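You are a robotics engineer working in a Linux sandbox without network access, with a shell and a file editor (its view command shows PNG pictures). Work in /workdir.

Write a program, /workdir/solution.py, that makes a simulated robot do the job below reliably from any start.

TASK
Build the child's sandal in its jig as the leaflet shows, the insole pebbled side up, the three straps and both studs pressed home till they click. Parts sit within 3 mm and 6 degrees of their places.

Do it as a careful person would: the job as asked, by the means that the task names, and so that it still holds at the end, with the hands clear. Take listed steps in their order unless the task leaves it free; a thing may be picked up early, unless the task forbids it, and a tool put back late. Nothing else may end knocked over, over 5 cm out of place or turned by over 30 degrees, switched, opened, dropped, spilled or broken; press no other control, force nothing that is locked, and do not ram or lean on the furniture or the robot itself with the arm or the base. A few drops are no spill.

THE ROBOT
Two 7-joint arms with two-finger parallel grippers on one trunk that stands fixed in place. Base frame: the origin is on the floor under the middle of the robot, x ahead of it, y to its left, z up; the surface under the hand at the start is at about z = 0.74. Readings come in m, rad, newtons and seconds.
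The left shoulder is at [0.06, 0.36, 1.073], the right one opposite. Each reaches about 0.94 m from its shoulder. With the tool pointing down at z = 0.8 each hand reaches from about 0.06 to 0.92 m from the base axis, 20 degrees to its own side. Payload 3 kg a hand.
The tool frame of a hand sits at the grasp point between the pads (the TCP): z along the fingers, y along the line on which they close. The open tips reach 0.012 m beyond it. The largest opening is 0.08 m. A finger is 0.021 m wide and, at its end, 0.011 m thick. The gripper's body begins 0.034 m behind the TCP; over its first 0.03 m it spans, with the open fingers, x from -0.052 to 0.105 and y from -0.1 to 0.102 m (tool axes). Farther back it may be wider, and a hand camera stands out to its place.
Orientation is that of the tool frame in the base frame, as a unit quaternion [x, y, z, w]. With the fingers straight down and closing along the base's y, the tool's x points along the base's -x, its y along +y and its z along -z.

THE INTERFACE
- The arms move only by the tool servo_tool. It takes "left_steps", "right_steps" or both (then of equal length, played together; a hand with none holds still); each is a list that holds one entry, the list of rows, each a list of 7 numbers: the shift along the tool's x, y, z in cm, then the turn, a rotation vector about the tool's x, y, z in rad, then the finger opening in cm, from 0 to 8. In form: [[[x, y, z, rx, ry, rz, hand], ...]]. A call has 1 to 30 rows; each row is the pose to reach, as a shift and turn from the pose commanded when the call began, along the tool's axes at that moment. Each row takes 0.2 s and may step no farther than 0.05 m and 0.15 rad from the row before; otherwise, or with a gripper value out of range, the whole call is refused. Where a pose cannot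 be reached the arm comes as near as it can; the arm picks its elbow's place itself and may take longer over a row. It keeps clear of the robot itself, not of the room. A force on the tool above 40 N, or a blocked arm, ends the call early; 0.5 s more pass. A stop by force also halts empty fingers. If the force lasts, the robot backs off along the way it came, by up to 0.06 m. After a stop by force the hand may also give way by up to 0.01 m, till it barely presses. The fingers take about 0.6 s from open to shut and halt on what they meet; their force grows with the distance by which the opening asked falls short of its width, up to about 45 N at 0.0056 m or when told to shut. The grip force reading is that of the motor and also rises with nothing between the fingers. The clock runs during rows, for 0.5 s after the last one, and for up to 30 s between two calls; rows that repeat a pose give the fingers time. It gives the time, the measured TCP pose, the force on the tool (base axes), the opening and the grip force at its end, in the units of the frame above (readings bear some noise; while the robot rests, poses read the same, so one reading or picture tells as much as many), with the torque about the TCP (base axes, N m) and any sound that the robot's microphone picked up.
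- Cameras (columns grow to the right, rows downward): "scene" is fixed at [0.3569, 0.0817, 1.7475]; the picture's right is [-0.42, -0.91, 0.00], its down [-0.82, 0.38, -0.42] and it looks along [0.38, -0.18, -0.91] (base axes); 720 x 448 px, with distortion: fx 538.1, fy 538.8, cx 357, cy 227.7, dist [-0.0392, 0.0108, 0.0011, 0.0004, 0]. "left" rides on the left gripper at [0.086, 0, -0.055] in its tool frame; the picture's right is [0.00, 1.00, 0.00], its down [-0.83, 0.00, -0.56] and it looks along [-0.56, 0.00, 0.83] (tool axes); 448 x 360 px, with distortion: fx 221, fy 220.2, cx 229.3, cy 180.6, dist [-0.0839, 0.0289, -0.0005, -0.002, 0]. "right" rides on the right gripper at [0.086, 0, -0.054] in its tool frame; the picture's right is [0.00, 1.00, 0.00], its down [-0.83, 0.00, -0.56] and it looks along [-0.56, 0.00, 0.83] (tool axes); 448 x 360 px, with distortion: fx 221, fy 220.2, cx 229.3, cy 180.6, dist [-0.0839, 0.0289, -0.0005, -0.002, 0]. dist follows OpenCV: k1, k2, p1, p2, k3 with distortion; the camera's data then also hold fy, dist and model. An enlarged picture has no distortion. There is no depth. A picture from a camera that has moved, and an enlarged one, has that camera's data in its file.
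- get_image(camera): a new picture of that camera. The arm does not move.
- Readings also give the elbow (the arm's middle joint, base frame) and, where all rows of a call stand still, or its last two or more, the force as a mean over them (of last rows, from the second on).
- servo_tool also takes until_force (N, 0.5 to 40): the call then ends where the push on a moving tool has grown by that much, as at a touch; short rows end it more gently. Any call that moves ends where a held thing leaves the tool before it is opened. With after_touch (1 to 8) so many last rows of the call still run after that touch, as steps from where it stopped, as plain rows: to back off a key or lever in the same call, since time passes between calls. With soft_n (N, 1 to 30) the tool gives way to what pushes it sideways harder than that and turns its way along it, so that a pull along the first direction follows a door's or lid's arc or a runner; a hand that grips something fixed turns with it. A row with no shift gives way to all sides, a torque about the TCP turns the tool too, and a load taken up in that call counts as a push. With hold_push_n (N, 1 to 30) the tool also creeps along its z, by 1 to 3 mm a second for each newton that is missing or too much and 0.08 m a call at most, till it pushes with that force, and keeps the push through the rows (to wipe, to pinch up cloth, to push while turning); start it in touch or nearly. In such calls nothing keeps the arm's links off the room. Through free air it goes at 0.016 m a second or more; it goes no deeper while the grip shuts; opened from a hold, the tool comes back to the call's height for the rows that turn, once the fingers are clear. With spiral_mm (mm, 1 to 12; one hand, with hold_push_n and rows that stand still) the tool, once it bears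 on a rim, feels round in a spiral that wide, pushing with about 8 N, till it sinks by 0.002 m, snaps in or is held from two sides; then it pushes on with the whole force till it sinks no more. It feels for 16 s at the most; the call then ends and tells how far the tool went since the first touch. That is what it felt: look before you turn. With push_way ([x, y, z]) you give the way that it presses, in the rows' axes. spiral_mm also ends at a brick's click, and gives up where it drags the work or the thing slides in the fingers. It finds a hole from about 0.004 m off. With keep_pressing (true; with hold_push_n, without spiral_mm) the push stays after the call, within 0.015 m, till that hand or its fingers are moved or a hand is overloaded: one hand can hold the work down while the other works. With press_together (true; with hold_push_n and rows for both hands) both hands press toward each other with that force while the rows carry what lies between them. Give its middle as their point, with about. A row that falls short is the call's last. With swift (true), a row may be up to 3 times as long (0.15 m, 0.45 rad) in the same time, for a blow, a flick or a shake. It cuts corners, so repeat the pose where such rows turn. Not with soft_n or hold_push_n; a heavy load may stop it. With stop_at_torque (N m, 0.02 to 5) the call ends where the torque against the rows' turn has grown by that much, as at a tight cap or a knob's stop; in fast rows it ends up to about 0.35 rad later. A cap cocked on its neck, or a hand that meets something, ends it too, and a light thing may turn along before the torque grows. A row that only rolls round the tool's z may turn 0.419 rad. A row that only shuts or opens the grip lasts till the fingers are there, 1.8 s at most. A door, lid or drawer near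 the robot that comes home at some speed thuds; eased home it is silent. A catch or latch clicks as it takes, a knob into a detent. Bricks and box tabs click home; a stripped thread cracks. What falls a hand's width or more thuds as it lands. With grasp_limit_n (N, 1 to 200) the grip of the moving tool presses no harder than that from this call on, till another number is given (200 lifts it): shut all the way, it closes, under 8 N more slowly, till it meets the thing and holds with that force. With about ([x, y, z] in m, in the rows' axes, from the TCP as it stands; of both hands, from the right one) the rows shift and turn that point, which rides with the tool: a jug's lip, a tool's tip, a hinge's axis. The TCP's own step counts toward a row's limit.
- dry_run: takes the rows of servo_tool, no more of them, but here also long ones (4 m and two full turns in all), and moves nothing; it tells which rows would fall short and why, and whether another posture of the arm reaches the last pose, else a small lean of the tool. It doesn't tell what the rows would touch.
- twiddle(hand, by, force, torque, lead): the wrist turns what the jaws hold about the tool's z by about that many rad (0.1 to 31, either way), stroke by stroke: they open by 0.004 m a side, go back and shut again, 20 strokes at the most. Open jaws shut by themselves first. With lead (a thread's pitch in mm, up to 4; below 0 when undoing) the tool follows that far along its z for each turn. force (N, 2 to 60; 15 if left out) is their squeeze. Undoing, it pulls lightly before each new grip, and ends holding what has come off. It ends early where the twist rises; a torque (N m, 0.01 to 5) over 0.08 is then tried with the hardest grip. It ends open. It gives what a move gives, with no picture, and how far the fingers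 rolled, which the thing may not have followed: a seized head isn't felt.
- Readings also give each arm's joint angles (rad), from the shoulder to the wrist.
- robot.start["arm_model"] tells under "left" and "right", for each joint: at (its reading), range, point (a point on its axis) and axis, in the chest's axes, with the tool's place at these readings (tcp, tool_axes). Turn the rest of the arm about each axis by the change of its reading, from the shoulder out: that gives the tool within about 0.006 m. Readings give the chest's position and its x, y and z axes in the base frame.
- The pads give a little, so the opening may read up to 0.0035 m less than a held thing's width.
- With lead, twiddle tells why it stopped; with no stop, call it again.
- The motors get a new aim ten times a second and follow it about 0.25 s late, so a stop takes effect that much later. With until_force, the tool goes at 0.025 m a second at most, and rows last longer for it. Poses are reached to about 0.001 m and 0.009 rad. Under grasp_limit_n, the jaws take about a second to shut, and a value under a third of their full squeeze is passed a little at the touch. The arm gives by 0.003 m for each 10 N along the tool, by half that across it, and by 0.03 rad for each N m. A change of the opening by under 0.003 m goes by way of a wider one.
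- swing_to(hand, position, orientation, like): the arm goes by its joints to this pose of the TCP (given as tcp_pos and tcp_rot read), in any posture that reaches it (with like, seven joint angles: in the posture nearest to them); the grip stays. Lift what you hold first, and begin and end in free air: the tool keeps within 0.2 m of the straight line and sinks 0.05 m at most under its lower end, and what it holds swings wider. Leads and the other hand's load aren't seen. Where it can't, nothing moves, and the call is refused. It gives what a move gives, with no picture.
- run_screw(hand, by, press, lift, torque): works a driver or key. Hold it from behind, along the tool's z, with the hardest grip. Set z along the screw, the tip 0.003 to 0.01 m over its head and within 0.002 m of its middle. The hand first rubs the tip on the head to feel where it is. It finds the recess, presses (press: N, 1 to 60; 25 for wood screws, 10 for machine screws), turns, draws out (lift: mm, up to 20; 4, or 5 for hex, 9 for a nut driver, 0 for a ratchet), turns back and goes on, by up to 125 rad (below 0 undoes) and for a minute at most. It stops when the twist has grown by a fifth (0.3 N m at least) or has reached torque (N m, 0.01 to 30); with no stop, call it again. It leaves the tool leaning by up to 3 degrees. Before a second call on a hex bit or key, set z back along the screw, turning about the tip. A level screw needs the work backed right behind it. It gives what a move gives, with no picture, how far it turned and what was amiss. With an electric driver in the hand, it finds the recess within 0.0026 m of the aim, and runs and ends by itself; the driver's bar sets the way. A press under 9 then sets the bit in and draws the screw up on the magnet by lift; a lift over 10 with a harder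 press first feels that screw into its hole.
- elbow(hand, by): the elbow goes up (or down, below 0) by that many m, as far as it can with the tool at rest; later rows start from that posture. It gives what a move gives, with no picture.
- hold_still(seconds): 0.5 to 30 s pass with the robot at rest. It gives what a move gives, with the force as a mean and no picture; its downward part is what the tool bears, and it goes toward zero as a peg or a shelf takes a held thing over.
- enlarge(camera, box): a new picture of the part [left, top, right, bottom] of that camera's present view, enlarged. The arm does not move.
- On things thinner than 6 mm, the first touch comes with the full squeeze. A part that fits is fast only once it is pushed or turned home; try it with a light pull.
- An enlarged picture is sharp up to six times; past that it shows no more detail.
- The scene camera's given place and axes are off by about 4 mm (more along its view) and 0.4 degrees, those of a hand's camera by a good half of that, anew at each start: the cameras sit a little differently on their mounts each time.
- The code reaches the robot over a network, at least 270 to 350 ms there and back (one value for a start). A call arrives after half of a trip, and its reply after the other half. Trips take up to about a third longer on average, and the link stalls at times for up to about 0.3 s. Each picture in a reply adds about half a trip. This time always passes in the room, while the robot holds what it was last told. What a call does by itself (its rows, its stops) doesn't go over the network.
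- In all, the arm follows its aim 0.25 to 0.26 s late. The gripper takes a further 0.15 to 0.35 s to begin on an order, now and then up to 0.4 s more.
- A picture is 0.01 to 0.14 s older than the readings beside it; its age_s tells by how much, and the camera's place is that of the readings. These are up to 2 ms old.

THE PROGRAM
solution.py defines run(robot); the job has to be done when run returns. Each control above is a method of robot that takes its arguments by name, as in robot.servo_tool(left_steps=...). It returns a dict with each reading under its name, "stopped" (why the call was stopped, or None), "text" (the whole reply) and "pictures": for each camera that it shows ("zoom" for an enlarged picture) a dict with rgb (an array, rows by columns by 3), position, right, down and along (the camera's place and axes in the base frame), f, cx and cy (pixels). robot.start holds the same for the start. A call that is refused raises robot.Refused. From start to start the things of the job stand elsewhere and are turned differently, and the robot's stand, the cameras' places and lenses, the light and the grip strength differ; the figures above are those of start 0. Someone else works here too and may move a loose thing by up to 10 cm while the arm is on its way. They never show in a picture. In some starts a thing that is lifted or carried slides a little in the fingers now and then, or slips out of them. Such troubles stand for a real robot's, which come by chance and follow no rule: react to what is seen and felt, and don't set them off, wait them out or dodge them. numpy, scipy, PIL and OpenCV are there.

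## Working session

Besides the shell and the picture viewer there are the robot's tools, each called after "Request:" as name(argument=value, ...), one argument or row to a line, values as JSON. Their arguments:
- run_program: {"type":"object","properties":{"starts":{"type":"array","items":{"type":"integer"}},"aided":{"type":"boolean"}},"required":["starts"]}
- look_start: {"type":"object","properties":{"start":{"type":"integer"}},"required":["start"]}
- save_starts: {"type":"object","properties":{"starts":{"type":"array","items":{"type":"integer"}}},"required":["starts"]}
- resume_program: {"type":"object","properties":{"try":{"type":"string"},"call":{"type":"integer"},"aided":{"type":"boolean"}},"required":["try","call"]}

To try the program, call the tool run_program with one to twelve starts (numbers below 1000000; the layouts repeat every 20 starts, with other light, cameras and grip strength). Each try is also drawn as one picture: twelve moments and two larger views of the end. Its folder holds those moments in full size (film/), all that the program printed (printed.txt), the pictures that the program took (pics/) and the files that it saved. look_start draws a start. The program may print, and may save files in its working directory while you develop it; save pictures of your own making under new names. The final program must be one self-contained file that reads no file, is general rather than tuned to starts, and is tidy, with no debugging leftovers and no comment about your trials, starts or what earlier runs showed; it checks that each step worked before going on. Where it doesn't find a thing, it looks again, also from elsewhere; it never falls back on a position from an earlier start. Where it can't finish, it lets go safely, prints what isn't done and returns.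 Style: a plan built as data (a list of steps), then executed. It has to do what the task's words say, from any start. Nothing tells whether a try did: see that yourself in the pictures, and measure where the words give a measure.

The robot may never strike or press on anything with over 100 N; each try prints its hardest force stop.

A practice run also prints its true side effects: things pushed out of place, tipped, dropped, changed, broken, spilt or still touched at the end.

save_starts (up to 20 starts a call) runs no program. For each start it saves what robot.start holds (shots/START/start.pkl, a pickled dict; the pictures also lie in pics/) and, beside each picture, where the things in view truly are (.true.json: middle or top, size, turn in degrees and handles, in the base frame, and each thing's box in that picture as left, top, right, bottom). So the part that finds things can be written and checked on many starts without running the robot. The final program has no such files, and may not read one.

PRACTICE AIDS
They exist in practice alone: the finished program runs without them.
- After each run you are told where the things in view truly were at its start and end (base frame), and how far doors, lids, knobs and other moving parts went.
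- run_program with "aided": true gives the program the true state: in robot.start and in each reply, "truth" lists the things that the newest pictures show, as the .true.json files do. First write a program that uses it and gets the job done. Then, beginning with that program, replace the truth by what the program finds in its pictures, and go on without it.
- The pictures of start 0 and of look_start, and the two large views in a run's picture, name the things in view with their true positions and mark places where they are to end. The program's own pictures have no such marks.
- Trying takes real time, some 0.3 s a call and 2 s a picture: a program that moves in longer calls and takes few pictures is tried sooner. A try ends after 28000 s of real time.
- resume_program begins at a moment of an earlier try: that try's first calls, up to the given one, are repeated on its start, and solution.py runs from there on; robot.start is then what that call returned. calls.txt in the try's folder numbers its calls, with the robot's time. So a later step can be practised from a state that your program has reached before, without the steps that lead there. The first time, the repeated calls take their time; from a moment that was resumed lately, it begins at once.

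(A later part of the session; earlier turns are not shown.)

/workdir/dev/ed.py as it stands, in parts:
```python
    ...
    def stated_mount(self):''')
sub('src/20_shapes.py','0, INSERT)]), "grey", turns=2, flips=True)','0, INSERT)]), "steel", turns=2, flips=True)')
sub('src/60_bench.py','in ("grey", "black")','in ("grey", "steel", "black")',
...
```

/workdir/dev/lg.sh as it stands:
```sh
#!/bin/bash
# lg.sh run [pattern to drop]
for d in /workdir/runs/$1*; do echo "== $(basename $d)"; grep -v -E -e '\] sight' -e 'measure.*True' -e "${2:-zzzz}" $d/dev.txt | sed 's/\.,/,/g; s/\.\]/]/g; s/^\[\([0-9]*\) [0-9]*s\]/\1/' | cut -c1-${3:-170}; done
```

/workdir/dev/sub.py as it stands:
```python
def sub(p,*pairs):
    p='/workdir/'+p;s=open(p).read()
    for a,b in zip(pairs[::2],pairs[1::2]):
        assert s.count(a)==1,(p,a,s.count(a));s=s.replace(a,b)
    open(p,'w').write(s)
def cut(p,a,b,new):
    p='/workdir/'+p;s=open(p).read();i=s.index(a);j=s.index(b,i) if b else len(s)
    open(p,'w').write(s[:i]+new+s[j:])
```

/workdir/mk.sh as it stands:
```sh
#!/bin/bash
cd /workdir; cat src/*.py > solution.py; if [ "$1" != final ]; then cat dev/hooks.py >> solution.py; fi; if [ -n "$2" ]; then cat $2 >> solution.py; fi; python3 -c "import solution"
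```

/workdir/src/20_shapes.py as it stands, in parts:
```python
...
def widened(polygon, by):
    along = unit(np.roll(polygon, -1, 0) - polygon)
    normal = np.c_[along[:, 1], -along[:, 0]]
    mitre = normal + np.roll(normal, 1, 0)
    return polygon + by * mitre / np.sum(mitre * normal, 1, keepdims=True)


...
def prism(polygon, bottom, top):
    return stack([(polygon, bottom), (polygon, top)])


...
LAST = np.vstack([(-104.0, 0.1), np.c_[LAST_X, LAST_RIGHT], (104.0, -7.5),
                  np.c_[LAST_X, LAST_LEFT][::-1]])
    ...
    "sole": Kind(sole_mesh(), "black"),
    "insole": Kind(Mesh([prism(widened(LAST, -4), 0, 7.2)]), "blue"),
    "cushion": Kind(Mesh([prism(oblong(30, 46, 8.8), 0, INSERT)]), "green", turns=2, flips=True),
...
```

```bash
cd /workdir/dev && python3 - <<'E'
from sub import *
sub('src/20_shapes.py',"prism(widened(LAST, -4), 0, 7.2)","prism(widened(LAST, -3.85), 0, 6.8)")
E
cd ..; ./mk.sh; free -m
```

```text
               total        used        free      shared  buff/cache   available
Mem:            3987         348        3371          13         494        3638
Swap:              0           0           0
```

Request:
run_program(
  starts=[0,1,3,6,7,8,10,11,13,14],
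  aided=true,
)

```text
start 0: the program ran to its end; ended at 1048 s after 496 calls; force stops 0; side effects: none; picture: runs/021_start0/film.png
truly, at the start (base frame, m): sandal jig middle [0.765, 0.015, 0.751], turned -90.0 degrees; sandal sole middle [0.703, 0.195, 0.769], turned -76.0 degrees; heel ring middle [0.66, -0.295, 0.76], turned -90.0 degrees; heel core middle [0.65, -0.235, 0.76], turned -90.0 degrees; shank middle [0.74, -0.295, 0.76], turned -90.0 degrees; ball cushion middle [0.817, -0.29, 0.76], turned -90.0 degrees; sandal insole middle [0.761, 0.314, 0.762], turned -85.0 degrees; toe strap middle [0.692, -0.181, 0.774], turned -99.0 degrees; instep strap middle [0.883, -0.276, 0.782], turned 115.0 degrees; heel strap middle [0.637, -0.368, 0.752], turned -105.0 degrees; pink stud middle [0.937, -0.291, 0.746], turned -13.0 degrees; yellow stud middle [0.74, -0.135, 0.754], turned 86.0 degrees; strap board middle [0.765, -0.205, 0.766], turned -90.0 degrees; yellow duster middle [0.751, -0.574, 0.754]; sole board middle [0.766, 0.25, 0.749], turned -85.0 degrees
truly, at the end (base frame, m): sandal jig middle [0.765, 0.015, 0.751], turned -90.0 degrees; sandal sole middle [0.764, 0.015, 0.763], turned -89.0 degrees; heel ring middle [0.696, 0.016, 0.764], turned -33.0 degrees; heel core middle [0.696, 0.016, 0.764], turned -13.0 degrees; shank middle [0.748, 0.02, 0.764], turned -90.0 degrees; ball cushion middle [0.81, 0.015, 0.764], turned -89.0 degrees; sandal insole middle [0.765, 0.016, 0.772], turned -89.0 degrees; toe strap middle [0.818, 0.016, 0.788], turned -89.0 degrees; instep strap middle [0.778, 0.018, 0.796], turned -90.0 degrees; heel strap middle [0.685, 0.016, 0.791], turned -90.0 degrees; pink stud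 middle [0.818, 0.016, 0.814], turned -3.0 degrees; yellow stud middle [0.778, 0.018, 0.83], turned -67.0 degrees; yellow-banded insole pair middle [0.644, 0.62, 0.749], turned -177.0 degrees; green-banded insole pair middle [0.738, 0.62, 0.749], turned 178.0 degrees; yellow duster middle [0.751, -0.574, 0.754]
The sandal is built.

start 1: the program ran to its end; ended at 836 s after 429 calls; force stops 0; side effects: none; picture: runs/021_start1/film.png
truly, at the start (base frame, m): sandal jig middle [0.665, -0.035, 0.751], turned -90.0 degrees; sandal sole middle [0.654, 0.162, 0.769], turned 83.0 degrees; heel ring middle [0.56, -0.345, 0.76], turned -90.0 degrees; heel core middle [0.55, -0.285, 0.76], turned -90.0 degrees; shank middle [0.64, -0.345, 0.76], turned -90.0 degrees; ball cushion middle [0.717, -0.34, 0.76], turned -90.0 degrees; sandal insole middle [0.69, 0.261, 0.762], turned -96.0 degrees; toe strap middle [0.64, -0.271, 0.774], turned -8.0 degrees; instep strap middle [0.626, -0.166, 0.782], turned 51.0 degrees; heel strap middle [0.642, -0.434, 0.752], turned 4.0 degrees; pink stud middle [0.525, -0.181, 0.754], turned -95.0 degrees; yellow stud middle [0.882, -0.323, 0.746], turned 118.0 degrees; strap board middle [0.665, -0.255, 0.766], turned -90.0 degrees; sole board middle [0.683, 0.197, 0.749], turned -96.0 degrees; yellow duster middle [0.651, -0.624, 0.754]; sandal leaflet middle [1.002, -0.047, 0.873], turned -76.0 degrees
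truly, at the end (base frame, m): sandal jig middle [0.665, -0.035, 0.751], turned -90.0 degrees; sandal sole middle [0.664, -0.036, 0.763], turned -90.0 degrees; sandal insole middle [0.664, -0.036, 0.772], turned -90.0 degrees; toe strap middle [0.718, -0.036, 0.788], turned -90.0 degrees; instep strap middle [0.678, -0.034, 0.796], turned 90.0 degrees; heel strap middle [0.585, -0.035, 0.791], turned -90.0 degrees; pink stud middle [0.718, -0.036, 0.814], turned 130.0 degrees; yellow stud middle [0.678, -0.034, 0.83], turned 158.0 degrees; yellow-banded insole pair middle [0.544, 0.57, 0.749], turned -177.0 degrees; green-banded insole pair middle [0.638, 0.57, 0.749], turned 178.0 degrees; yellow duster middle [0.651, -0.624, 0.754]; sample box right inner wall middle [0.639, 0.753, 0.741], turned to 0.0 degrees (shut 90.0, open 0.0); sample box right front ear middle [0.548, 0.847, 0.741], turned to -0.0 degrees (shut 90.0, open 0.0); orange-banded insole pair middle [0.732, 0.57, 0.749], turned -178.0 degrees; sample box right wall top middle [0.639, 0.792, 0.741], turned to 0.0 degrees (shut 90.0, open 0.0)
truly, parts that move: sample box right inner wall turns from 90 (shut) to 0 (open) degrees: 0 at the start, 0 to 0 on the way, 0 at the end; sample box right front ear turns from 90 (shut) to 0 (open) degrees: -0 at the start, -0 to -0 on the way, -0 at the end; sample box right wall top turns from 90 (shut) to 0 (open) degrees: 0 at the start, 0 to 0 on the way, 0 at the end
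The sandal is built.

start 3: the program ran to its end; ended at 895 s after 441 calls; force stops 0; side effects: none; picture: runs/021_start3/film.png
truly, at the start (base frame, m): sandal jig middle [0.615, 0.015, 0.751], turned -90.0 degrees; sandal sole middle [0.605, 0.184, 0.769], turned -88.0 degrees; heel ring middle [0.51, -0.295, 0.76], turned -90.0 degrees; heel core middle [0.5, -0.235, 0.76], turned -90.0 degrees; shank middle [0.59, -0.295, 0.76], turned -90.0 degrees; ball cushion middle [0.667, -0.29, 0.76], turned -90.0 degrees; sandal insole middle [0.601, 0.309, 0.762], turned -88.0 degrees; toe strap middle [0.614, -0.375, 0.766], turned 148.0 degrees; instep strap middle [0.908, -0.324, 0.774], turned 149.0 degrees; heel strap middle [0.601, -0.186, 0.76], turned -11.0 degrees; pink stud middle [0.695, -0.383, 0.746], turned 144.0 degrees; yellow stud middle [0.498, -0.394, 0.746], turned -137.0 degrees; sole board middle [0.603, 0.244, 0.749], turned -88.0 degrees; strap board middle [0.615, -0.205, 0.766], turned -90.0 degrees
truly, at the end (base frame, m): sandal jig middle [0.615, 0.015, 0.751], turned -90.0 degrees; sandal sole middle [0.615, 0.014, 0.763], turned -90.0 degrees; sandal insole middle [0.615, 0.013, 0.772], turned -90.0 degrees; toe strap middle [0.669, 0.014, 0.788], turned 90.0 degrees; instep strap middle [0.629, 0.016, 0.796], turned -90.0 degrees; heel strap middle [0.536, 0.015, 0.791], turned -89.0 degrees; pink stud middle [0.669, 0.014, 0.814], turned 150.0 degrees; yellow stud middle [0.629, 0.016, 0.83], turned 163.0 degrees; yellow duster middle [0.6, -0.574, 0.754]; green-banded insole pair middle [0.588, 0.62, 0.749], turned 178.0 degrees; orange-banded insole pair middle [0.682, 0.619, 0.749], turned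 -178.0 degrees; sample label middle [0.783, 0.605, 0.815], turned -90.0 degrees
The sandal is built.

start 6: the program ran to its end; ended at 901 s after 478 calls; force stops 0; side effects: none; picture: runs/021_start6/film.png
truly, at the start (base frame, m): sandal jig middle [0.615, 0.015, 0.751], turned -90.0 degrees; sandal sole middle [0.599, 0.177, 0.769], turned -87.0 degrees; heel ring middle [0.505, -0.305, 0.76], turned -88.0 degrees; heel core middle [0.493, -0.246, 0.76], turned -88.0 degrees; shank middle [0.585, -0.302, 0.76], turned -88.0 degrees; ball cushion middle [0.662, -0.294, 0.76], turned -88.0 degrees; sandal insole middle [0.594, 0.302, 0.762], turned -87.0 degrees; toe strap middle [0.708, -0.125, 0.774], turned 16.0 degrees; instep strap middle [0.647, -0.217, 0.782], turned 173.0 degrees; heel strap middle [0.678, -0.411, 0.752], turned 3.0 degrees; pink stud middle [0.804, -0.313, 0.746], turned -16.0 degrees; yellow stud middle [0.569, -0.166, 0.754], turned -121.0 degrees; strap board middle [0.607, -0.211, 0.766], turned -88.0 degrees; yellow duster middle [0.601, -0.574, 0.754]; sole board middle [0.597, 0.238, 0.749], turned -87.0 degrees; green buffing cloth middle [0.765, -0.582, 0.762]
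truly, at the end (base frame, m): sandal jig middle [0.615, 0.015, 0.751], turned -90.0 degrees; sandal sole middle [0.614, 0.014, 0.763], turned -90.0 degrees; heel core middle [0.546, 0.015, 0.764], turned -80.0 degrees; shank middle [0.598, 0.018, 0.764], turned -90.0 degrees; ball cushion middle [0.66, 0.014, 0.764], turned -91.0 degrees; sandal insole middle [0.614, 0.014, 0.772], turned -90.0 degrees; toe strap middle [0.668, 0.014, 0.788], turned 90.0 degrees; instep strap middle [0.628, 0.016, 0.796], turned 90.0 degrees; heel strap middle [0.535, 0.016, 0.791], turned -90.0 degrees; pink stud middle [0.668, 0.014, 0.814], turned -29.0 degrees; yellow stud middle [0.628, 0.016, 0.83], turned 15.0 degrees; yellow-banded insole pair middle [0.494, 0.62, 0.749], turned -177.0 degrees; yellow duster middle [0.601, -0.574, 0.754]; green-banded insole pair middle [0.588, 0.62, 0.749], turned 178.0 degrees; orange-banded insole pair middle [0.682, 0.62, 0.749], turned -178.0 degrees; sample label middle [0.783, 0.605, 0.815], turned -90.0 degrees
The sandal is built.

start 7: the program ran to its end; ended at 441 s after 220 calls; force stops 1, the hardest at 40 N; side effects: none; picture: runs/021_start7/film.png
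truly, at the start (base frame, m): sandal jig middle [0.665, 0.065, 0.751], turned -90.0 degrees; sandal sole middle [0.671, 0.23, 0.769], turned -84.0 degrees; heel ring middle [0.571, -0.247, 0.76], turned -87.0 degrees; heel core middle [0.558, -0.188, 0.76], turned -87.0 degrees; shank middle [0.651, -0.243, 0.76], turned -87.0 degrees; ball cushion middle [0.728, -0.235, 0.76], turned -87.0 degrees; sandal insole middle [0.659, 0.354, 0.762], turned -84.0 degrees; toe strap middle [0.806, -0.212, 0.774], turned -115.0 degrees; instep strap middle [0.502, 0.081, 0.774], turned -76.0 degrees; heel strap middle [0.71, -0.148, 0.76], turned 81.0 degrees; pink stud middle [0.683, -0.034, 0.754], turned -71.0 degrees; yellow stud middle [0.869, -0.284, 0.746], turned -58.0 degrees; sole board middle [0.665, 0.29, 0.749], turned -84.0 degrees; strap board middle [0.672, -0.152, 0.766], turned -87.0 degrees; sandal leaflet middle [0.973, 0.086, 0.873], turned -84.0 degrees
truly, at the end (base frame, m): sandal jig middle [0.665, 0.065, 0.751], turned -90.0 degrees; sandal sole middle [0.664, 0.064, 0.763], turned -90.0 degrees; heel core middle [0.589, -0.104, 0.752], turned -67.0 degrees; ball cushion middle [0.71, 0.063, 0.764], turned -90.0 degrees; sandal insole middle [0.659, 0.354, 0.762], turned -84.0 degrees; toe strap middle [0.806, -0.212, 0.774], turned -115.0 degrees; instep strap middle [0.502, 0.081, 0.774], turned -76.0 degrees; heel strap middle [0.71, -0.147, 0.76], turned 81.0 degrees; pink stud middle [0.683, -0.034, 0.754], turned -71.0 degrees; yellow stud middle [0.869, -0.284, 0.746], turned -58.0 degrees; strap board middle [0.672, -0.152, 0.766], turned -87.0 degrees; yellow duster middle [0.651, -0.524, 0.754]; sandal leaflet middle [0.973, 0.086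, 0.873], turned -84.0 degrees; sole board middle [0.665, 0.29, 0.749], turned -84.0 degrees
core: the left hand was stopped (stopped (left hand): the held thing left the tool; the commanded pose is now the measured one); looking again.
core: no hand can take the core to its place; looking again.
core: no hand can take the core to its place; looking again.

start 8: the program ran to its end; ended at 956 s after 483 calls; force stops 1, the hardest at 40 N; side effects: none; picture: runs/021_start8/film.png
truly, at the start (base frame, m): sandal jig middle [0.565, -0.035, 0.751], turned -90.0 degrees; sandal sole middle [0.565, 0.124, 0.769], turned -90.0 degrees; heel ring middle [0.46, -0.345, 0.76], turned -90.0 degrees; heel core middle [0.45, -0.285, 0.76], turned -90.0 degrees; shank middle [0.54, -0.345, 0.76], turned -90.0 degrees; ball cushion middle [0.617, -0.34, 0.76], turned -90.0 degrees; sandal insole middle [0.565, 0.249, 0.762], turned -90.0 degrees; toe strap middle [0.535, -0.434, 0.766], turned 77.0 degrees; instep strap middle [0.593, -0.276, 0.782], turned -3.0 degrees; heel strap middle [0.877, -0.306, 0.752], turned 55.0 degrees; pink stud middle [0.635, -0.399, 0.746], turned -171.0 degrees; yellow stud middle [0.473, -0.418, 0.746], turned -104.0 degrees; sole board middle [0.565, 0.185, 0.749], turned -90.0 degrees; strap board middle [0.565, -0.255, 0.766], turned -90.0 degrees; sandal leaflet middle [0.851, 0.001, 0.873], turned -91.0 degrees
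truly, at the end (base frame, m): sandal jig middle [0.565, -0.035, 0.751], turned -90.0 degrees; sandal sole middle [0.564, -0.036, 0.763], turned -90.0 degrees; sandal insole middle [0.565, -0.036, 0.772], turned -90.0 degrees; toe strap middle [0.618, -0.036, 0.788], turned 90.0 degrees; instep strap middle [0.578, -0.033, 0.796], turned -90.0 degrees; heel strap middle [0.485, -0.035, 0.791], turned -90.0 degrees; pink stud middle [0.618, -0.036, 0.814], turned 104.0 degrees; yellow stud middle [0.578, -0.033, 0.83], turned -97.0 degrees; yellow-banded insole pair middle [0.444, 0.57, 0.749], turned -177.0 degrees; green-banded insole pair middle [0.538, 0.57, 0.749], turned 178.0 degrees; yellow duster middle [0.551, -0.624, 0.754]; orange-banded insole pair middle [0.632, 0.57, 0.749], turned -178.0 degrees; sample box right inner wall middle [0.539, 0.753, 0.741], turned to 0.0 degrees (shut 90.0, open 0.0); sample box right wall top middle [0.539, 0.792, 0.741], turned to 0.0 degrees (shut 90.0, open 0.0); sample label middle [0.733, 0.555, 0.815], turned -90.0 degrees; sample box right front ear middle [0.448, 0.847, 0.741], turned to -0.0 degrees (shut 90.0, open 0.0)
truly, parts that move: sample box right inner wall turns from 90 (shut) to 0 (open) degrees: 0 at the start, 0 to 0 on the way, 0 at the end; sample box right wall top turns from 90 (shut) to 0 (open) degrees: 0 at the start, 0 to 0 on the way, 0 at the end; sample box right front ear turns from 90 (shut) to 0 (open) degrees: -0 at the start, -0 to -0 on the way, -0 at the end
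shank: the right hand was stopped (stopped in row 3 (right hand): the held thing left the tool; the commanded pose is now the measured one); looking again.
The sandal is built.

start 10: the program ran to its end; ended at 1204 s after 563 calls; force stops 0; side effects: none; picture: runs/021_start10/film.png
truly, at the start (base frame, m): sandal jig middle [0.665, 0.115, 0.751], turned -90.0 degrees; sandal sole middle [0.633, 0.284, 0.769], turned -96.0 degrees; heel ring middle [0.567, -0.188, 0.76], turned -91.0 degrees; heel core middle [0.558, -0.127, 0.76], turned -91.0 degrees; shank middle [0.647, -0.189, 0.76], turned -91.0 degrees; ball cushion middle [0.724, -0.186, 0.76], turned -91.0 degrees; sandal insole middle [0.645, 0.409, 0.762], turned -96.0 degrees; toe strap middle [0.874, -0.282, 0.766], turned -1.0 degrees; instep strap middle [0.854, -0.233, 0.774], turned 8.0 degrees; heel strap middle [0.636, -0.07, 0.766], turned -67.0 degrees; pink stud middle [0.636, -0.276, 0.746], turned -122.0 degrees; yellow stud middle [0.825, 0.062, 0.746], turned 90.0 degrees; strap board middle [0.673, -0.1, 0.766], turned -91.0 degrees; sole board middle [0.639, 0.345, 0.749], turned -96.0 degrees
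truly, at the end (base frame, m): sandal jig middle [0.665, 0.115, 0.751], turned -90.0 degrees; sandal sole middle [0.665, 0.114, 0.763], turned -90.0 degrees; ball cushion middle [0.71, 0.114, 0.764], turned -90.0 degrees; sandal insole middle [0.664, 0.115, 0.772], turned -90.0 degrees; toe strap middle [0.719, 0.114, 0.788], turned -89.0 degrees; instep strap middle [0.679, 0.117, 0.796], turned 90.0 degrees; heel strap middle [0.586, 0.115, 0.791], turned -90.0 degrees; pink stud middle [0.719, 0.114, 0.814], turned 66.0 degrees; yellow stud middle [0.679, 0.117, 0.83], turned 154.0 degrees; yellow-banded insole pair middle [0.544, 0.719, 0.749], turned -177.0 degrees; yellow duster middle [0.65, -0.474, 0.754]; green-banded insole pair middle [0.638, 0.72, 0.749], turned 178.0 degrees; sole board middle [0.639, 0.345, 0.749], turned -96.0 degrees
sole: the left hand was stopped (stopped (left hand): the held thing left the tool; the commanded pose is now the measured one); looking again.
toe strap: the toe strap has slid too far in the fingers; looking again.
The sandal is built.

start 11: the program ran to its end; ended at 1126 s after 525 calls; force stops 0; side effects: none; picture: runs/021_start11/film.png
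truly, at the start (base frame, m): sandal jig middle [0.715, 0.065, 0.751], turned -90.0 degrees; sandal sole middle [0.686, 0.224, 0.769], turned 90.0 degrees; heel ring middle [0.61, -0.245, 0.76], turned -90.0 degrees; heel core middle [0.6, -0.185, 0.76], turned -90.0 degrees; shank middle [0.69, -0.245, 0.76], turned -90.0 degrees; ball cushion middle [0.767, -0.24, 0.76], turned -90.0 degrees; sandal insole middle [0.732, 0.35, 0.762], turned -93.0 degrees; toe strap middle [0.86, -0.339, 0.766], turned -31.0 degrees; instep strap middle [0.71, -0.141, 0.782], turned -68.0 degrees; heel strap middle [0.637, -0.065, 0.763], turned 146.0 degrees; pink stud middle [0.804, -0.05, 0.754], turned 136.0 degrees; yellow stud middle [0.725, -0.31, 0.746], turned 111.0 degrees; strap board middle [0.715, -0.155, 0.766], turned -90.0 degrees; sole board middle [0.729, 0.285, 0.749], turned -93.0 degrees; yellow duster middle [0.701, -0.524, 0.754]; green buffing cloth middle [0.865, -0.532, 0.762]
truly, at the end (base frame, m): sandal jig middle [0.715, 0.065, 0.751], turned -90.0 degrees; sandal sole middle [0.715, 0.064, 0.763], turned -90.0 degrees; ball cushion middle [0.761, 0.063, 0.764], turned -90.0 degrees; sandal insole middle [0.715, 0.065, 0.772], turned -90.0 degrees; toe strap middle [0.769, 0.064, 0.788], turned 90.0 degrees; instep strap middle [0.729, 0.067, 0.796], turned -90.0 degrees; heel strap middle [0.636, 0.066, 0.791], turned -90.0 degrees; pink stud middle [0.769, 0.064, 0.814], turned -159.0 degrees; yellow stud middle [0.729, 0.067, 0.83], turned -58.0 degrees; yellow-banded insole pair middle [0.594, 0.67, 0.749], turned -177.0 degrees; yellow duster middle [0.701, -0.524, 0.754]; green-banded insole pair middle [0.688, 0.67, 0.749], turned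 178.0 degrees
core: the left hand was stopped (stopped (left hand): the held thing left the tool; the commanded pose is now the measured one); looking again.
insole: the left hand was stopped (stopped in row 3 (left hand): the held thing left the tool; the commanded pose is now the measured one); looking again.
yellow stud: the right hand was stopped (stopped (right hand): the held thing left the tool; the commanded pose is now the measured one); looking again.
The sandal is built.

start 13: the program ran to its end; ended at 987 s after 483 calls; force stops 0; side effects: none; picture: runs/021_start13/film.png
truly, at the start (base frame, m): sandal jig middle [0.615, 0.065, 0.751], turned -90.0 degrees; sandal sole middle [0.681, 0.236, 0.77], turned -87.0 degrees; heel ring middle [0.51, -0.245, 0.76], turned -90.0 degrees; heel core middle [0.5, -0.185, 0.76], turned -90.0 degrees; shank middle [0.59, -0.245, 0.76], turned -90.0 degrees; ball cushion middle [0.667, -0.24, 0.76], turned -90.0 degrees; sandal insole middle [0.628, 0.349, 0.762], turned -92.0 degrees; toe strap middle [0.879, -0.256, 0.766], turned 4.0 degrees; instep strap middle [0.74, -0.185, 0.779], turned 148.0 degrees; heel strap middle [0.658, -0.335, 0.752], turned 83.0 degrees; pink stud middle [0.598, -0.186, 0.754], turned -130.0 degrees; yellow stud middle [0.656, -0.174, 0.754], turned -21.0 degrees; sole board middle [0.626, 0.285, 0.749], turned -92.0 degrees; strap board middle [0.615, -0.155, 0.766], turned -90.0 degrees; yellow duster middle [0.601, -0.524, 0.754]
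truly, at the end (base frame, m): sandal jig middle [0.615, 0.065, 0.751], turned -90.0 degrees; sandal sole middle [0.614, 0.064, 0.763], turned -90.0 degrees; ball cushion middle [0.66, 0.064, 0.764], turned -89.0 degrees; sandal insole middle [0.615, 0.064, 0.772], turned -90.0 degrees; toe strap middle [0.668, 0.064, 0.788], turned 90.0 degrees; instep strap middle [0.628, 0.066, 0.796], turned 90.0 degrees; heel strap middle [0.535, 0.066, 0.791], turned -90.0 degrees; pink stud middle [0.668, 0.064, 0.814], turned 13.0 degrees; yellow stud middle [0.628, 0.066, 0.83], turned -108.0 degrees; yellow-banded insole pair middle [0.494, 0.67, 0.749], turned -177.0 degrees; yellow duster middle [0.601, -0.524, 0.754]; green-banded insole pair middle [0.588, 0.67, 0.749], turned 178.0 degrees; orange-banded insole pair middle [0.682, 0.67, 0.749], turned -178.0 degrees; sole board middle [0.626, 0.285, 0.749], turned -92.0 degrees; sample box right inner wall middle [0.589, 0.853, 0.741], turned to 0.0 degrees (shut 90.0, open 0.0)
truly, parts that move: sample box right inner wall turns from 90 (shut) to 0 (open) degrees: 0 at the start, 0 to 0 on the way, 0 at the end
ring: the ring has slid too far in the fingers; looking again.
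The sandal is built.

start 14: the program ran to its end; ended at 933 s after 453 calls; force stops 0; side effects: none; picture: runs/021_start14/film.png
truly, at the start (base frame, m): sandal jig middle [0.615, 0.015, 0.751], turned -90.0 degrees; sandal sole middle [0.552, 0.171, 0.766], turned 103.0 degrees; heel ring middle [0.51, -0.295, 0.76], turned -90.0 degrees; heel core middle [0.5, -0.235, 0.76], turned -90.0 degrees; shank middle [0.59, -0.295, 0.76], turned -90.0 degrees; ball cushion middle [0.667, -0.29, 0.76], turned -90.0 degrees; sandal insole middle [0.629, 0.3, 0.762], turned -86.0 degrees; toe strap middle [0.591, -0.087, 0.774], turned 9.0 degrees; instep strap middle [0.793, -0.36, 0.774], turned 154.0 degrees; heel strap middle [0.489, -0.103, 0.757], turned 148.0 degrees; pink stud middle [0.613, -0.21, 0.754], turned 157.0 degrees; yellow stud middle [0.552, -0.355, 0.746], turned -69.0 degrees; strap board middle [0.615, -0.205, 0.766], turned -90.0 degrees; sole board middle [0.634, 0.236, 0.749], turned -86.0 degrees
truly, at the end (base frame, m): sandal jig middle [0.615, 0.015, 0.751], turned -90.0 degrees; sandal sole middle [0.614, 0.015, 0.763], turned -90.0 degrees; sandal insole middle [0.614, 0.015, 0.772], turned -90.0 degrees; toe strap middle [0.668, 0.015, 0.788], turned -90.0 degrees; instep strap middle [0.628, 0.017, 0.796], turned 90.0 degrees; heel strap middle [0.535, 0.016, 0.791], turned -90.0 degrees; pink stud middle [0.668, 0.015, 0.814], turned 138.0 degrees; yellow stud middle [0.628, 0.017, 0.83], turned -172.0 degrees; yellow-banded insole pair middle [0.494, 0.62, 0.749], turned -177.0 degrees; yellow duster middle [0.601, -0.574, 0.754]; green-banded insole pair middle [0.588, 0.62, 0.749], turned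 178.0 degrees; orange-banded insole pair middle [0.682, 0.62, 0.749], turned -178.0 degrees; sample box right inner wall middle [0.589, 0.803, 0.741], turned to 0.0 degrees (shut 90.0, open 0.0); sample box right wall top middle [0.589, 0.842, 0.741], turned to 0.0 degrees (shut 90.0, open 0.0); sample label middle [0.783, 0.605, 0.815], turned -90.0 degrees; sample box right front ear middle [0.498, 0.897, 0.741], turned to -0.0 degrees (shut 90.0, open 0.0)
truly, parts that move: sample box right inner wall turns from 90 (shut) to 0 (open) degrees: 0 at the start, 0 to 0 on the way, 0 at the end; sample box right wall top turns from 90 (shut) to 0 (open) degrees: 0 at the start, 0 to 0 on the way, 0 at the end; sample box right front ear turns from 90 (shut) to 0 (open) degrees: -0 at the start, -0 to -0 on the way, -0 at the end
The sandal is built.
```

```bash
cd /workdir; grep -h END runs/021*/dev.txt | tr '\n' ' '; echo; dev/lg.sh 021_start7 'push|check' | sed -n '/DONE shank/,/Traceback/p' | head -40; grep -B12 -A3 'STOP.*force' runs/021_start8/dev.txt runs/021_start7/dev.txt -h | cut -c1-200
```

```text
[496 1048s] END real 1167.38 cpu 187.15 [429 836s] END real 989.97 cpu 157.53 [563 1204s] END real 1404.58 cpu 234.98 [525 1126s] END real 1316.26 cpu 248.09 [483 987s] END real 1183.79 cpu 189.05 [453 933s] END real 1114.30 cpu 177.57 [441 895s] END real 1052.87 cpu 159.21 [478 900s] END real 1057.15 cpu 155.47 [220 440s] END real 576.47 cpu 118.33 [483 956s] END real 1156.67 cpu 197.79 
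151 DONE shank
155 plan ring right final w31.1 tilt 0/0 1.06
162 picked ring 29.80
166 hold 0.76 0.79 0.81
166 load shift [-0.1,0.5,-0.8] rot [0,0,-0] open 29.80
168 hold 0.79 0.81 0.85
168 load shift [-0,-0,0] rot [0,0,-0] open 29.80
169 mouth 10.06 10.49 [0,0] [-0,0.2] [-0.1,0.5,-0.4] [-20,10,10]
170 mouth 8.56 8.29 [-0,0] [-0.1,0.2] [-0.1,0,0.2] [20,-10,-30]
173 STOP stopped in row 2 (right hand): the force on the tool passed its limit at 40 N (the readings are from after the stop); the commanded pose is now the measured one
180 offset ring [0.8,0.2] [-0.3,0.7,0] base (663.4,64.3,763.0) y0.0 t0.0
180 DONE ring
184 plan core left final w17 tilt 0/0 0.99
192 picked core 15.30
194 STOP stopped (left hand): the held thing left the tool; the commanded pose is now the measured one
194 PRINT core: the left hand was stopped (stopped (left hand): the held thing left the tool; the commanded pose is now the measured one); looking again.
200 measure core False (594.2,66.4,759.5) y30.1 t0.5 [-1, -1] 4.75
204 measure core False (594.2,66.4,759.5) y30.1 t0.5 [-1, -1] 5.40
212 PRINT core: no hand can take the core to its place; looking again.
216 PRINT core: no hand can take the core to its place; looking again.
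220 PRINT core: no hand can take the core to its place; looking again.
220 ace")
<run_path>.Trouble: no hand can take the core to its place

During handling of the above exception, another exception occurred:

Traceback (most recent call last):
[99 228s] measure sole True (565.0,-36.1,762.2) y0.1 t0.1 [0.74, 0.73] 1.82
[99 228s] offset sole [0.6,0.2] [-0.3,-0.5,-0.8] base (565.6,-35.5,751.9) y0.1 t0.0
[99 228s] DONE sole
[104 240s] measure cushion True (617.1,-339.9,760.0) y-0.2 t0.6 [0.65, 0.77] 1.61
[104 240s] plan cushion right final w30 tilt 1/0 0.61
[111 255s] picked cushion 28.80
[116 263s] hold 0.94 0.88 0.72
[116 263s] load shift [-0.1,-0.1,-0.4] rot [-0.,-0.,-0.] open 28.80
[118 265s] hold 0.86 0.82 0.70
[118 265s] load shift [-0.,0.,0.] rot [-0.,-0.,-0.] open 28.80
[119 268s] mouth 9.80 9.28 [0.,0.] [-0.2,-0.] [-1.1,-0.2,-0.5] [-10.,-10.,10.]
[120 270s] felt 3 at [-0.3,0.3,0.2] [0.1,0.3,-0.6]
[122 272s] STOP stopped in row 2 (right hand): the force on the tool passed its limit at 40 N (the readings are from after the stop); the commanded pose is now the measured one
[129 283s] measure cushion True (610.7,-35.9,763.8) y0.3 t1.8 [0.88, 0.95] 4.15
[129 283s] offset cushion [0.7,1.8] [-0.7,-0.1,0.1] base (565.3,-35.8,763.0) y0.1 t0.0
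[129 283s] DONE cushion
--
[151 290s] measure shank True (647.8,70.8,763.4) y0.4 t0.4 [0.99, 0.98] 1.49
[151 290s] offset shank [0.5,0.4] [-0.3,0.4,-0.3] base (664.0,65.7,763.0) y0.2 t0.0
[151 290s] DONE shank
[155 299s] measure ring True (571.0,-247.0,759.7) y-31.0 t0.4 [0.85, 0.85] 2.01
[155 299s] plan ring right final w31.1 tilt 0/0 1.06
[162 319s] picked ring 29.80
[166 325s] hold 0.76 0.79 0.81
[166 325s] load shift [-0.1,0.5,-0.8] rot [0.,0.,-0.] open 29.80
[168 328s] hold 0.79 0.81 0.85
[168 328s] load shift [-0.,-0.,0.] rot [0.,0.,-0.] open 29.80
[169 330s] mouth 10.06 10.49 [0.,0.] [-0.,0.2] [-0.1,0.5,-0.4] [-20.,10.,10.]
[170 332s] mouth 8.56 8.29 [-0.,0.] [-0.1,0.2] [-0.1,0.,0.2] [20.,-10.,-30.]
[173 335s] STOP stopped in row 2 (right hand): the force on the tool passed its limit at 40 N (the readings are from after the stop); the commanded pose is now the measured one
[180 346s] measure ring True (594.1,65.9,763.7) y89.8 t0.2 [0.88, 0.87] 2.66
[180 346s] offset ring [0.8,0.2] [-0.3,0.7,0.] base (663.4,64.3,763.0) y0.0 t0.0
[180 346s] DONE ring
```

```bash
cd /workdir && for s in 0 1 3 6 8 10 11 13 14; do echo "== $s"; grep -E 'PRESS|PRINT|False|STOP|REFUSED|stage|felt|SOUND.*thud' runs/021_start$s/dev.txt | sed 's/\.,/,/g; s/\.\]/]/g; s/^\[\([0-9]*\) [0-9]*s\]/\1/' | grep -v 'is built' | cut -c1-120; done
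```

```text
== 0
100 plan instep strap right stage (741.9,-424.9,770.6) y-180.0 t0.0 w24.0 tilt 21/21 15.79
116 felt 3.50 at [-0.1,-0.4,2.5] [-0.2,-0.2,0]
153 PRESS cushion
158 felt 3.50 at [0.2,-0.4,8] [0,-0.4,-0.1]
224 felt 3 at [-0.1,0.1,0.3] [0.9,-0.1,-0.5]
== 1
107 felt 3 at [0.3,0.8,0.5] [0.4,0.5,1.5]
== 3
139 felt 3 at [0.3,0.5,0.5] [0.3,-0.8,0.7]
168 felt 3 at [0.6,0,0.3] [-1.1,0.3,0.3]
208 PRESS core
212 felt 3.50 at [0,-0.4,1.3] [-0.5,-0.3,1.4]
== 6
== 8
120 felt 3 at [-0.3,0.3,0.2] [0.1,0.3,-0.6]
122 STOP stopped in row 2 (right hand): the force on the tool passed its limit at 40 N (the readings are from after the 
141 STOP stopped in row 3 (right hand): the held thing left the tool; the commanded pose is now the measured one
141 PRINT shank: the right hand was stopped (stopped in row 3 (right hand): the held thing left the tool; the commanded 
194 felt 3 at [0.5,0.7,0.9] [0.2,-0.5,0.2]
225 felt 3 at [0.5,-0.1,0.4] [-0.4,-0.1,0.9]
263 felt 3 at [0.2,0.2,0.2] [0.4,0.3,0.6]
354 plan heel strap right stage (554.0,-454.9,751.8) y45.0 t45.0 w3.8 tilt 5/5 3.62
370 felt 3.50 at [-0.4,-0.4,2.2] [-0.5,0.8,0.8]
== 10
66 STOP stopped (left hand): the held thing left the tool; the commanded pose is now the measured one
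66 PRINT sole: the left hand was stopped (stopped (left hand): the held thing left the tool; the commanded pose is now t
72 measure sole False (664.5,114.4,768.4) y0.1 t0.1 [0.01, 0.0] 11.28
77 measure sole False (664.5,114.4,768.4) y0.1 t0.1 [0.01, 0.02] 12.72
318 felt 3 at [-0.4,0.4,3.1] [-0.3,0.3,1.3]
327 PRESS insole
331 felt 3.50 at [0.3,-0.1,4.6] [-0.4,0.3,-0.3]
359 PRINT toe strap: the toe strap has slid too far in the fingers; looking again.
== 11
64 measure toe strap False (951.7,-34.2,756.7) y-0.3 t57.4 [0.13, 0.12] 8.15
72 measure toe strap False (759.0,-375.0,768.1) y90.1 t35.9 [0.0, 0.0] 7.30
139 felt 3 at [0.5,0.8,0.8] [-0.2,0.5,0.3]
222 STOP stopped (left hand): the held thing left the tool; the commanded pose is now the measured one
222 PRINT core: the left hand was stopped (stopped (left hand): the held thing left the tool; the commanded pose is now 
228 measure core False (643.7,-47.0,759.1) y-117.1 t0.6 [-1, -1] 4.38
232 measure core False (643.7,-47.0,759.1) y-117.1 t0.6 [-1, -1] 5.71
295 STOP stopped in row 3 (left hand): the held thing left the tool; the commanded pose is now the measured one
295 PRINT insole: the left hand was stopped (stopped in row 3 (left hand): the held thing left the tool; the commanded p
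469 STOP stopped (right hand): the held thing left the tool; the commanded pose is now the measured one
469 PRINT yellow stud: the right hand was stopped (stopped (right hand): the held thing left the tool; the commanded pos
474 measure yellow stud False (729.5,64.5,747.1) y120.2 t0.3 [-1, -1] 4.98
479 measure yellow stud False (729.5,64.5,747.1) y120.2 t0.3 [-1, -1] 5.19
== 13
111 felt 3 at [1.3,0.5,0.4] [0.2,0.7,0]
140 felt 3 at [-0.4,0.3,0.5] [1.3,0.6,0.7]
165 PRINT ring: the ring has slid too far in the fingers; looking again.
169 felt 3.50 at [0.3,-0.3,1.4] [-0.4,-0.2,0.6]
235 PRESS core
239 felt 3.50 at [0.2,-0.9,0.6] [-0.6,-0.9,0.2]
== 14
177 felt 3 at [0.2,-0.1,0.3] [-0.8,-0.3,0.5]
208 felt 3 at [-0.2,-0.3,0.3] [-0.3,-0.2,1.1]
217 PRESS core
```

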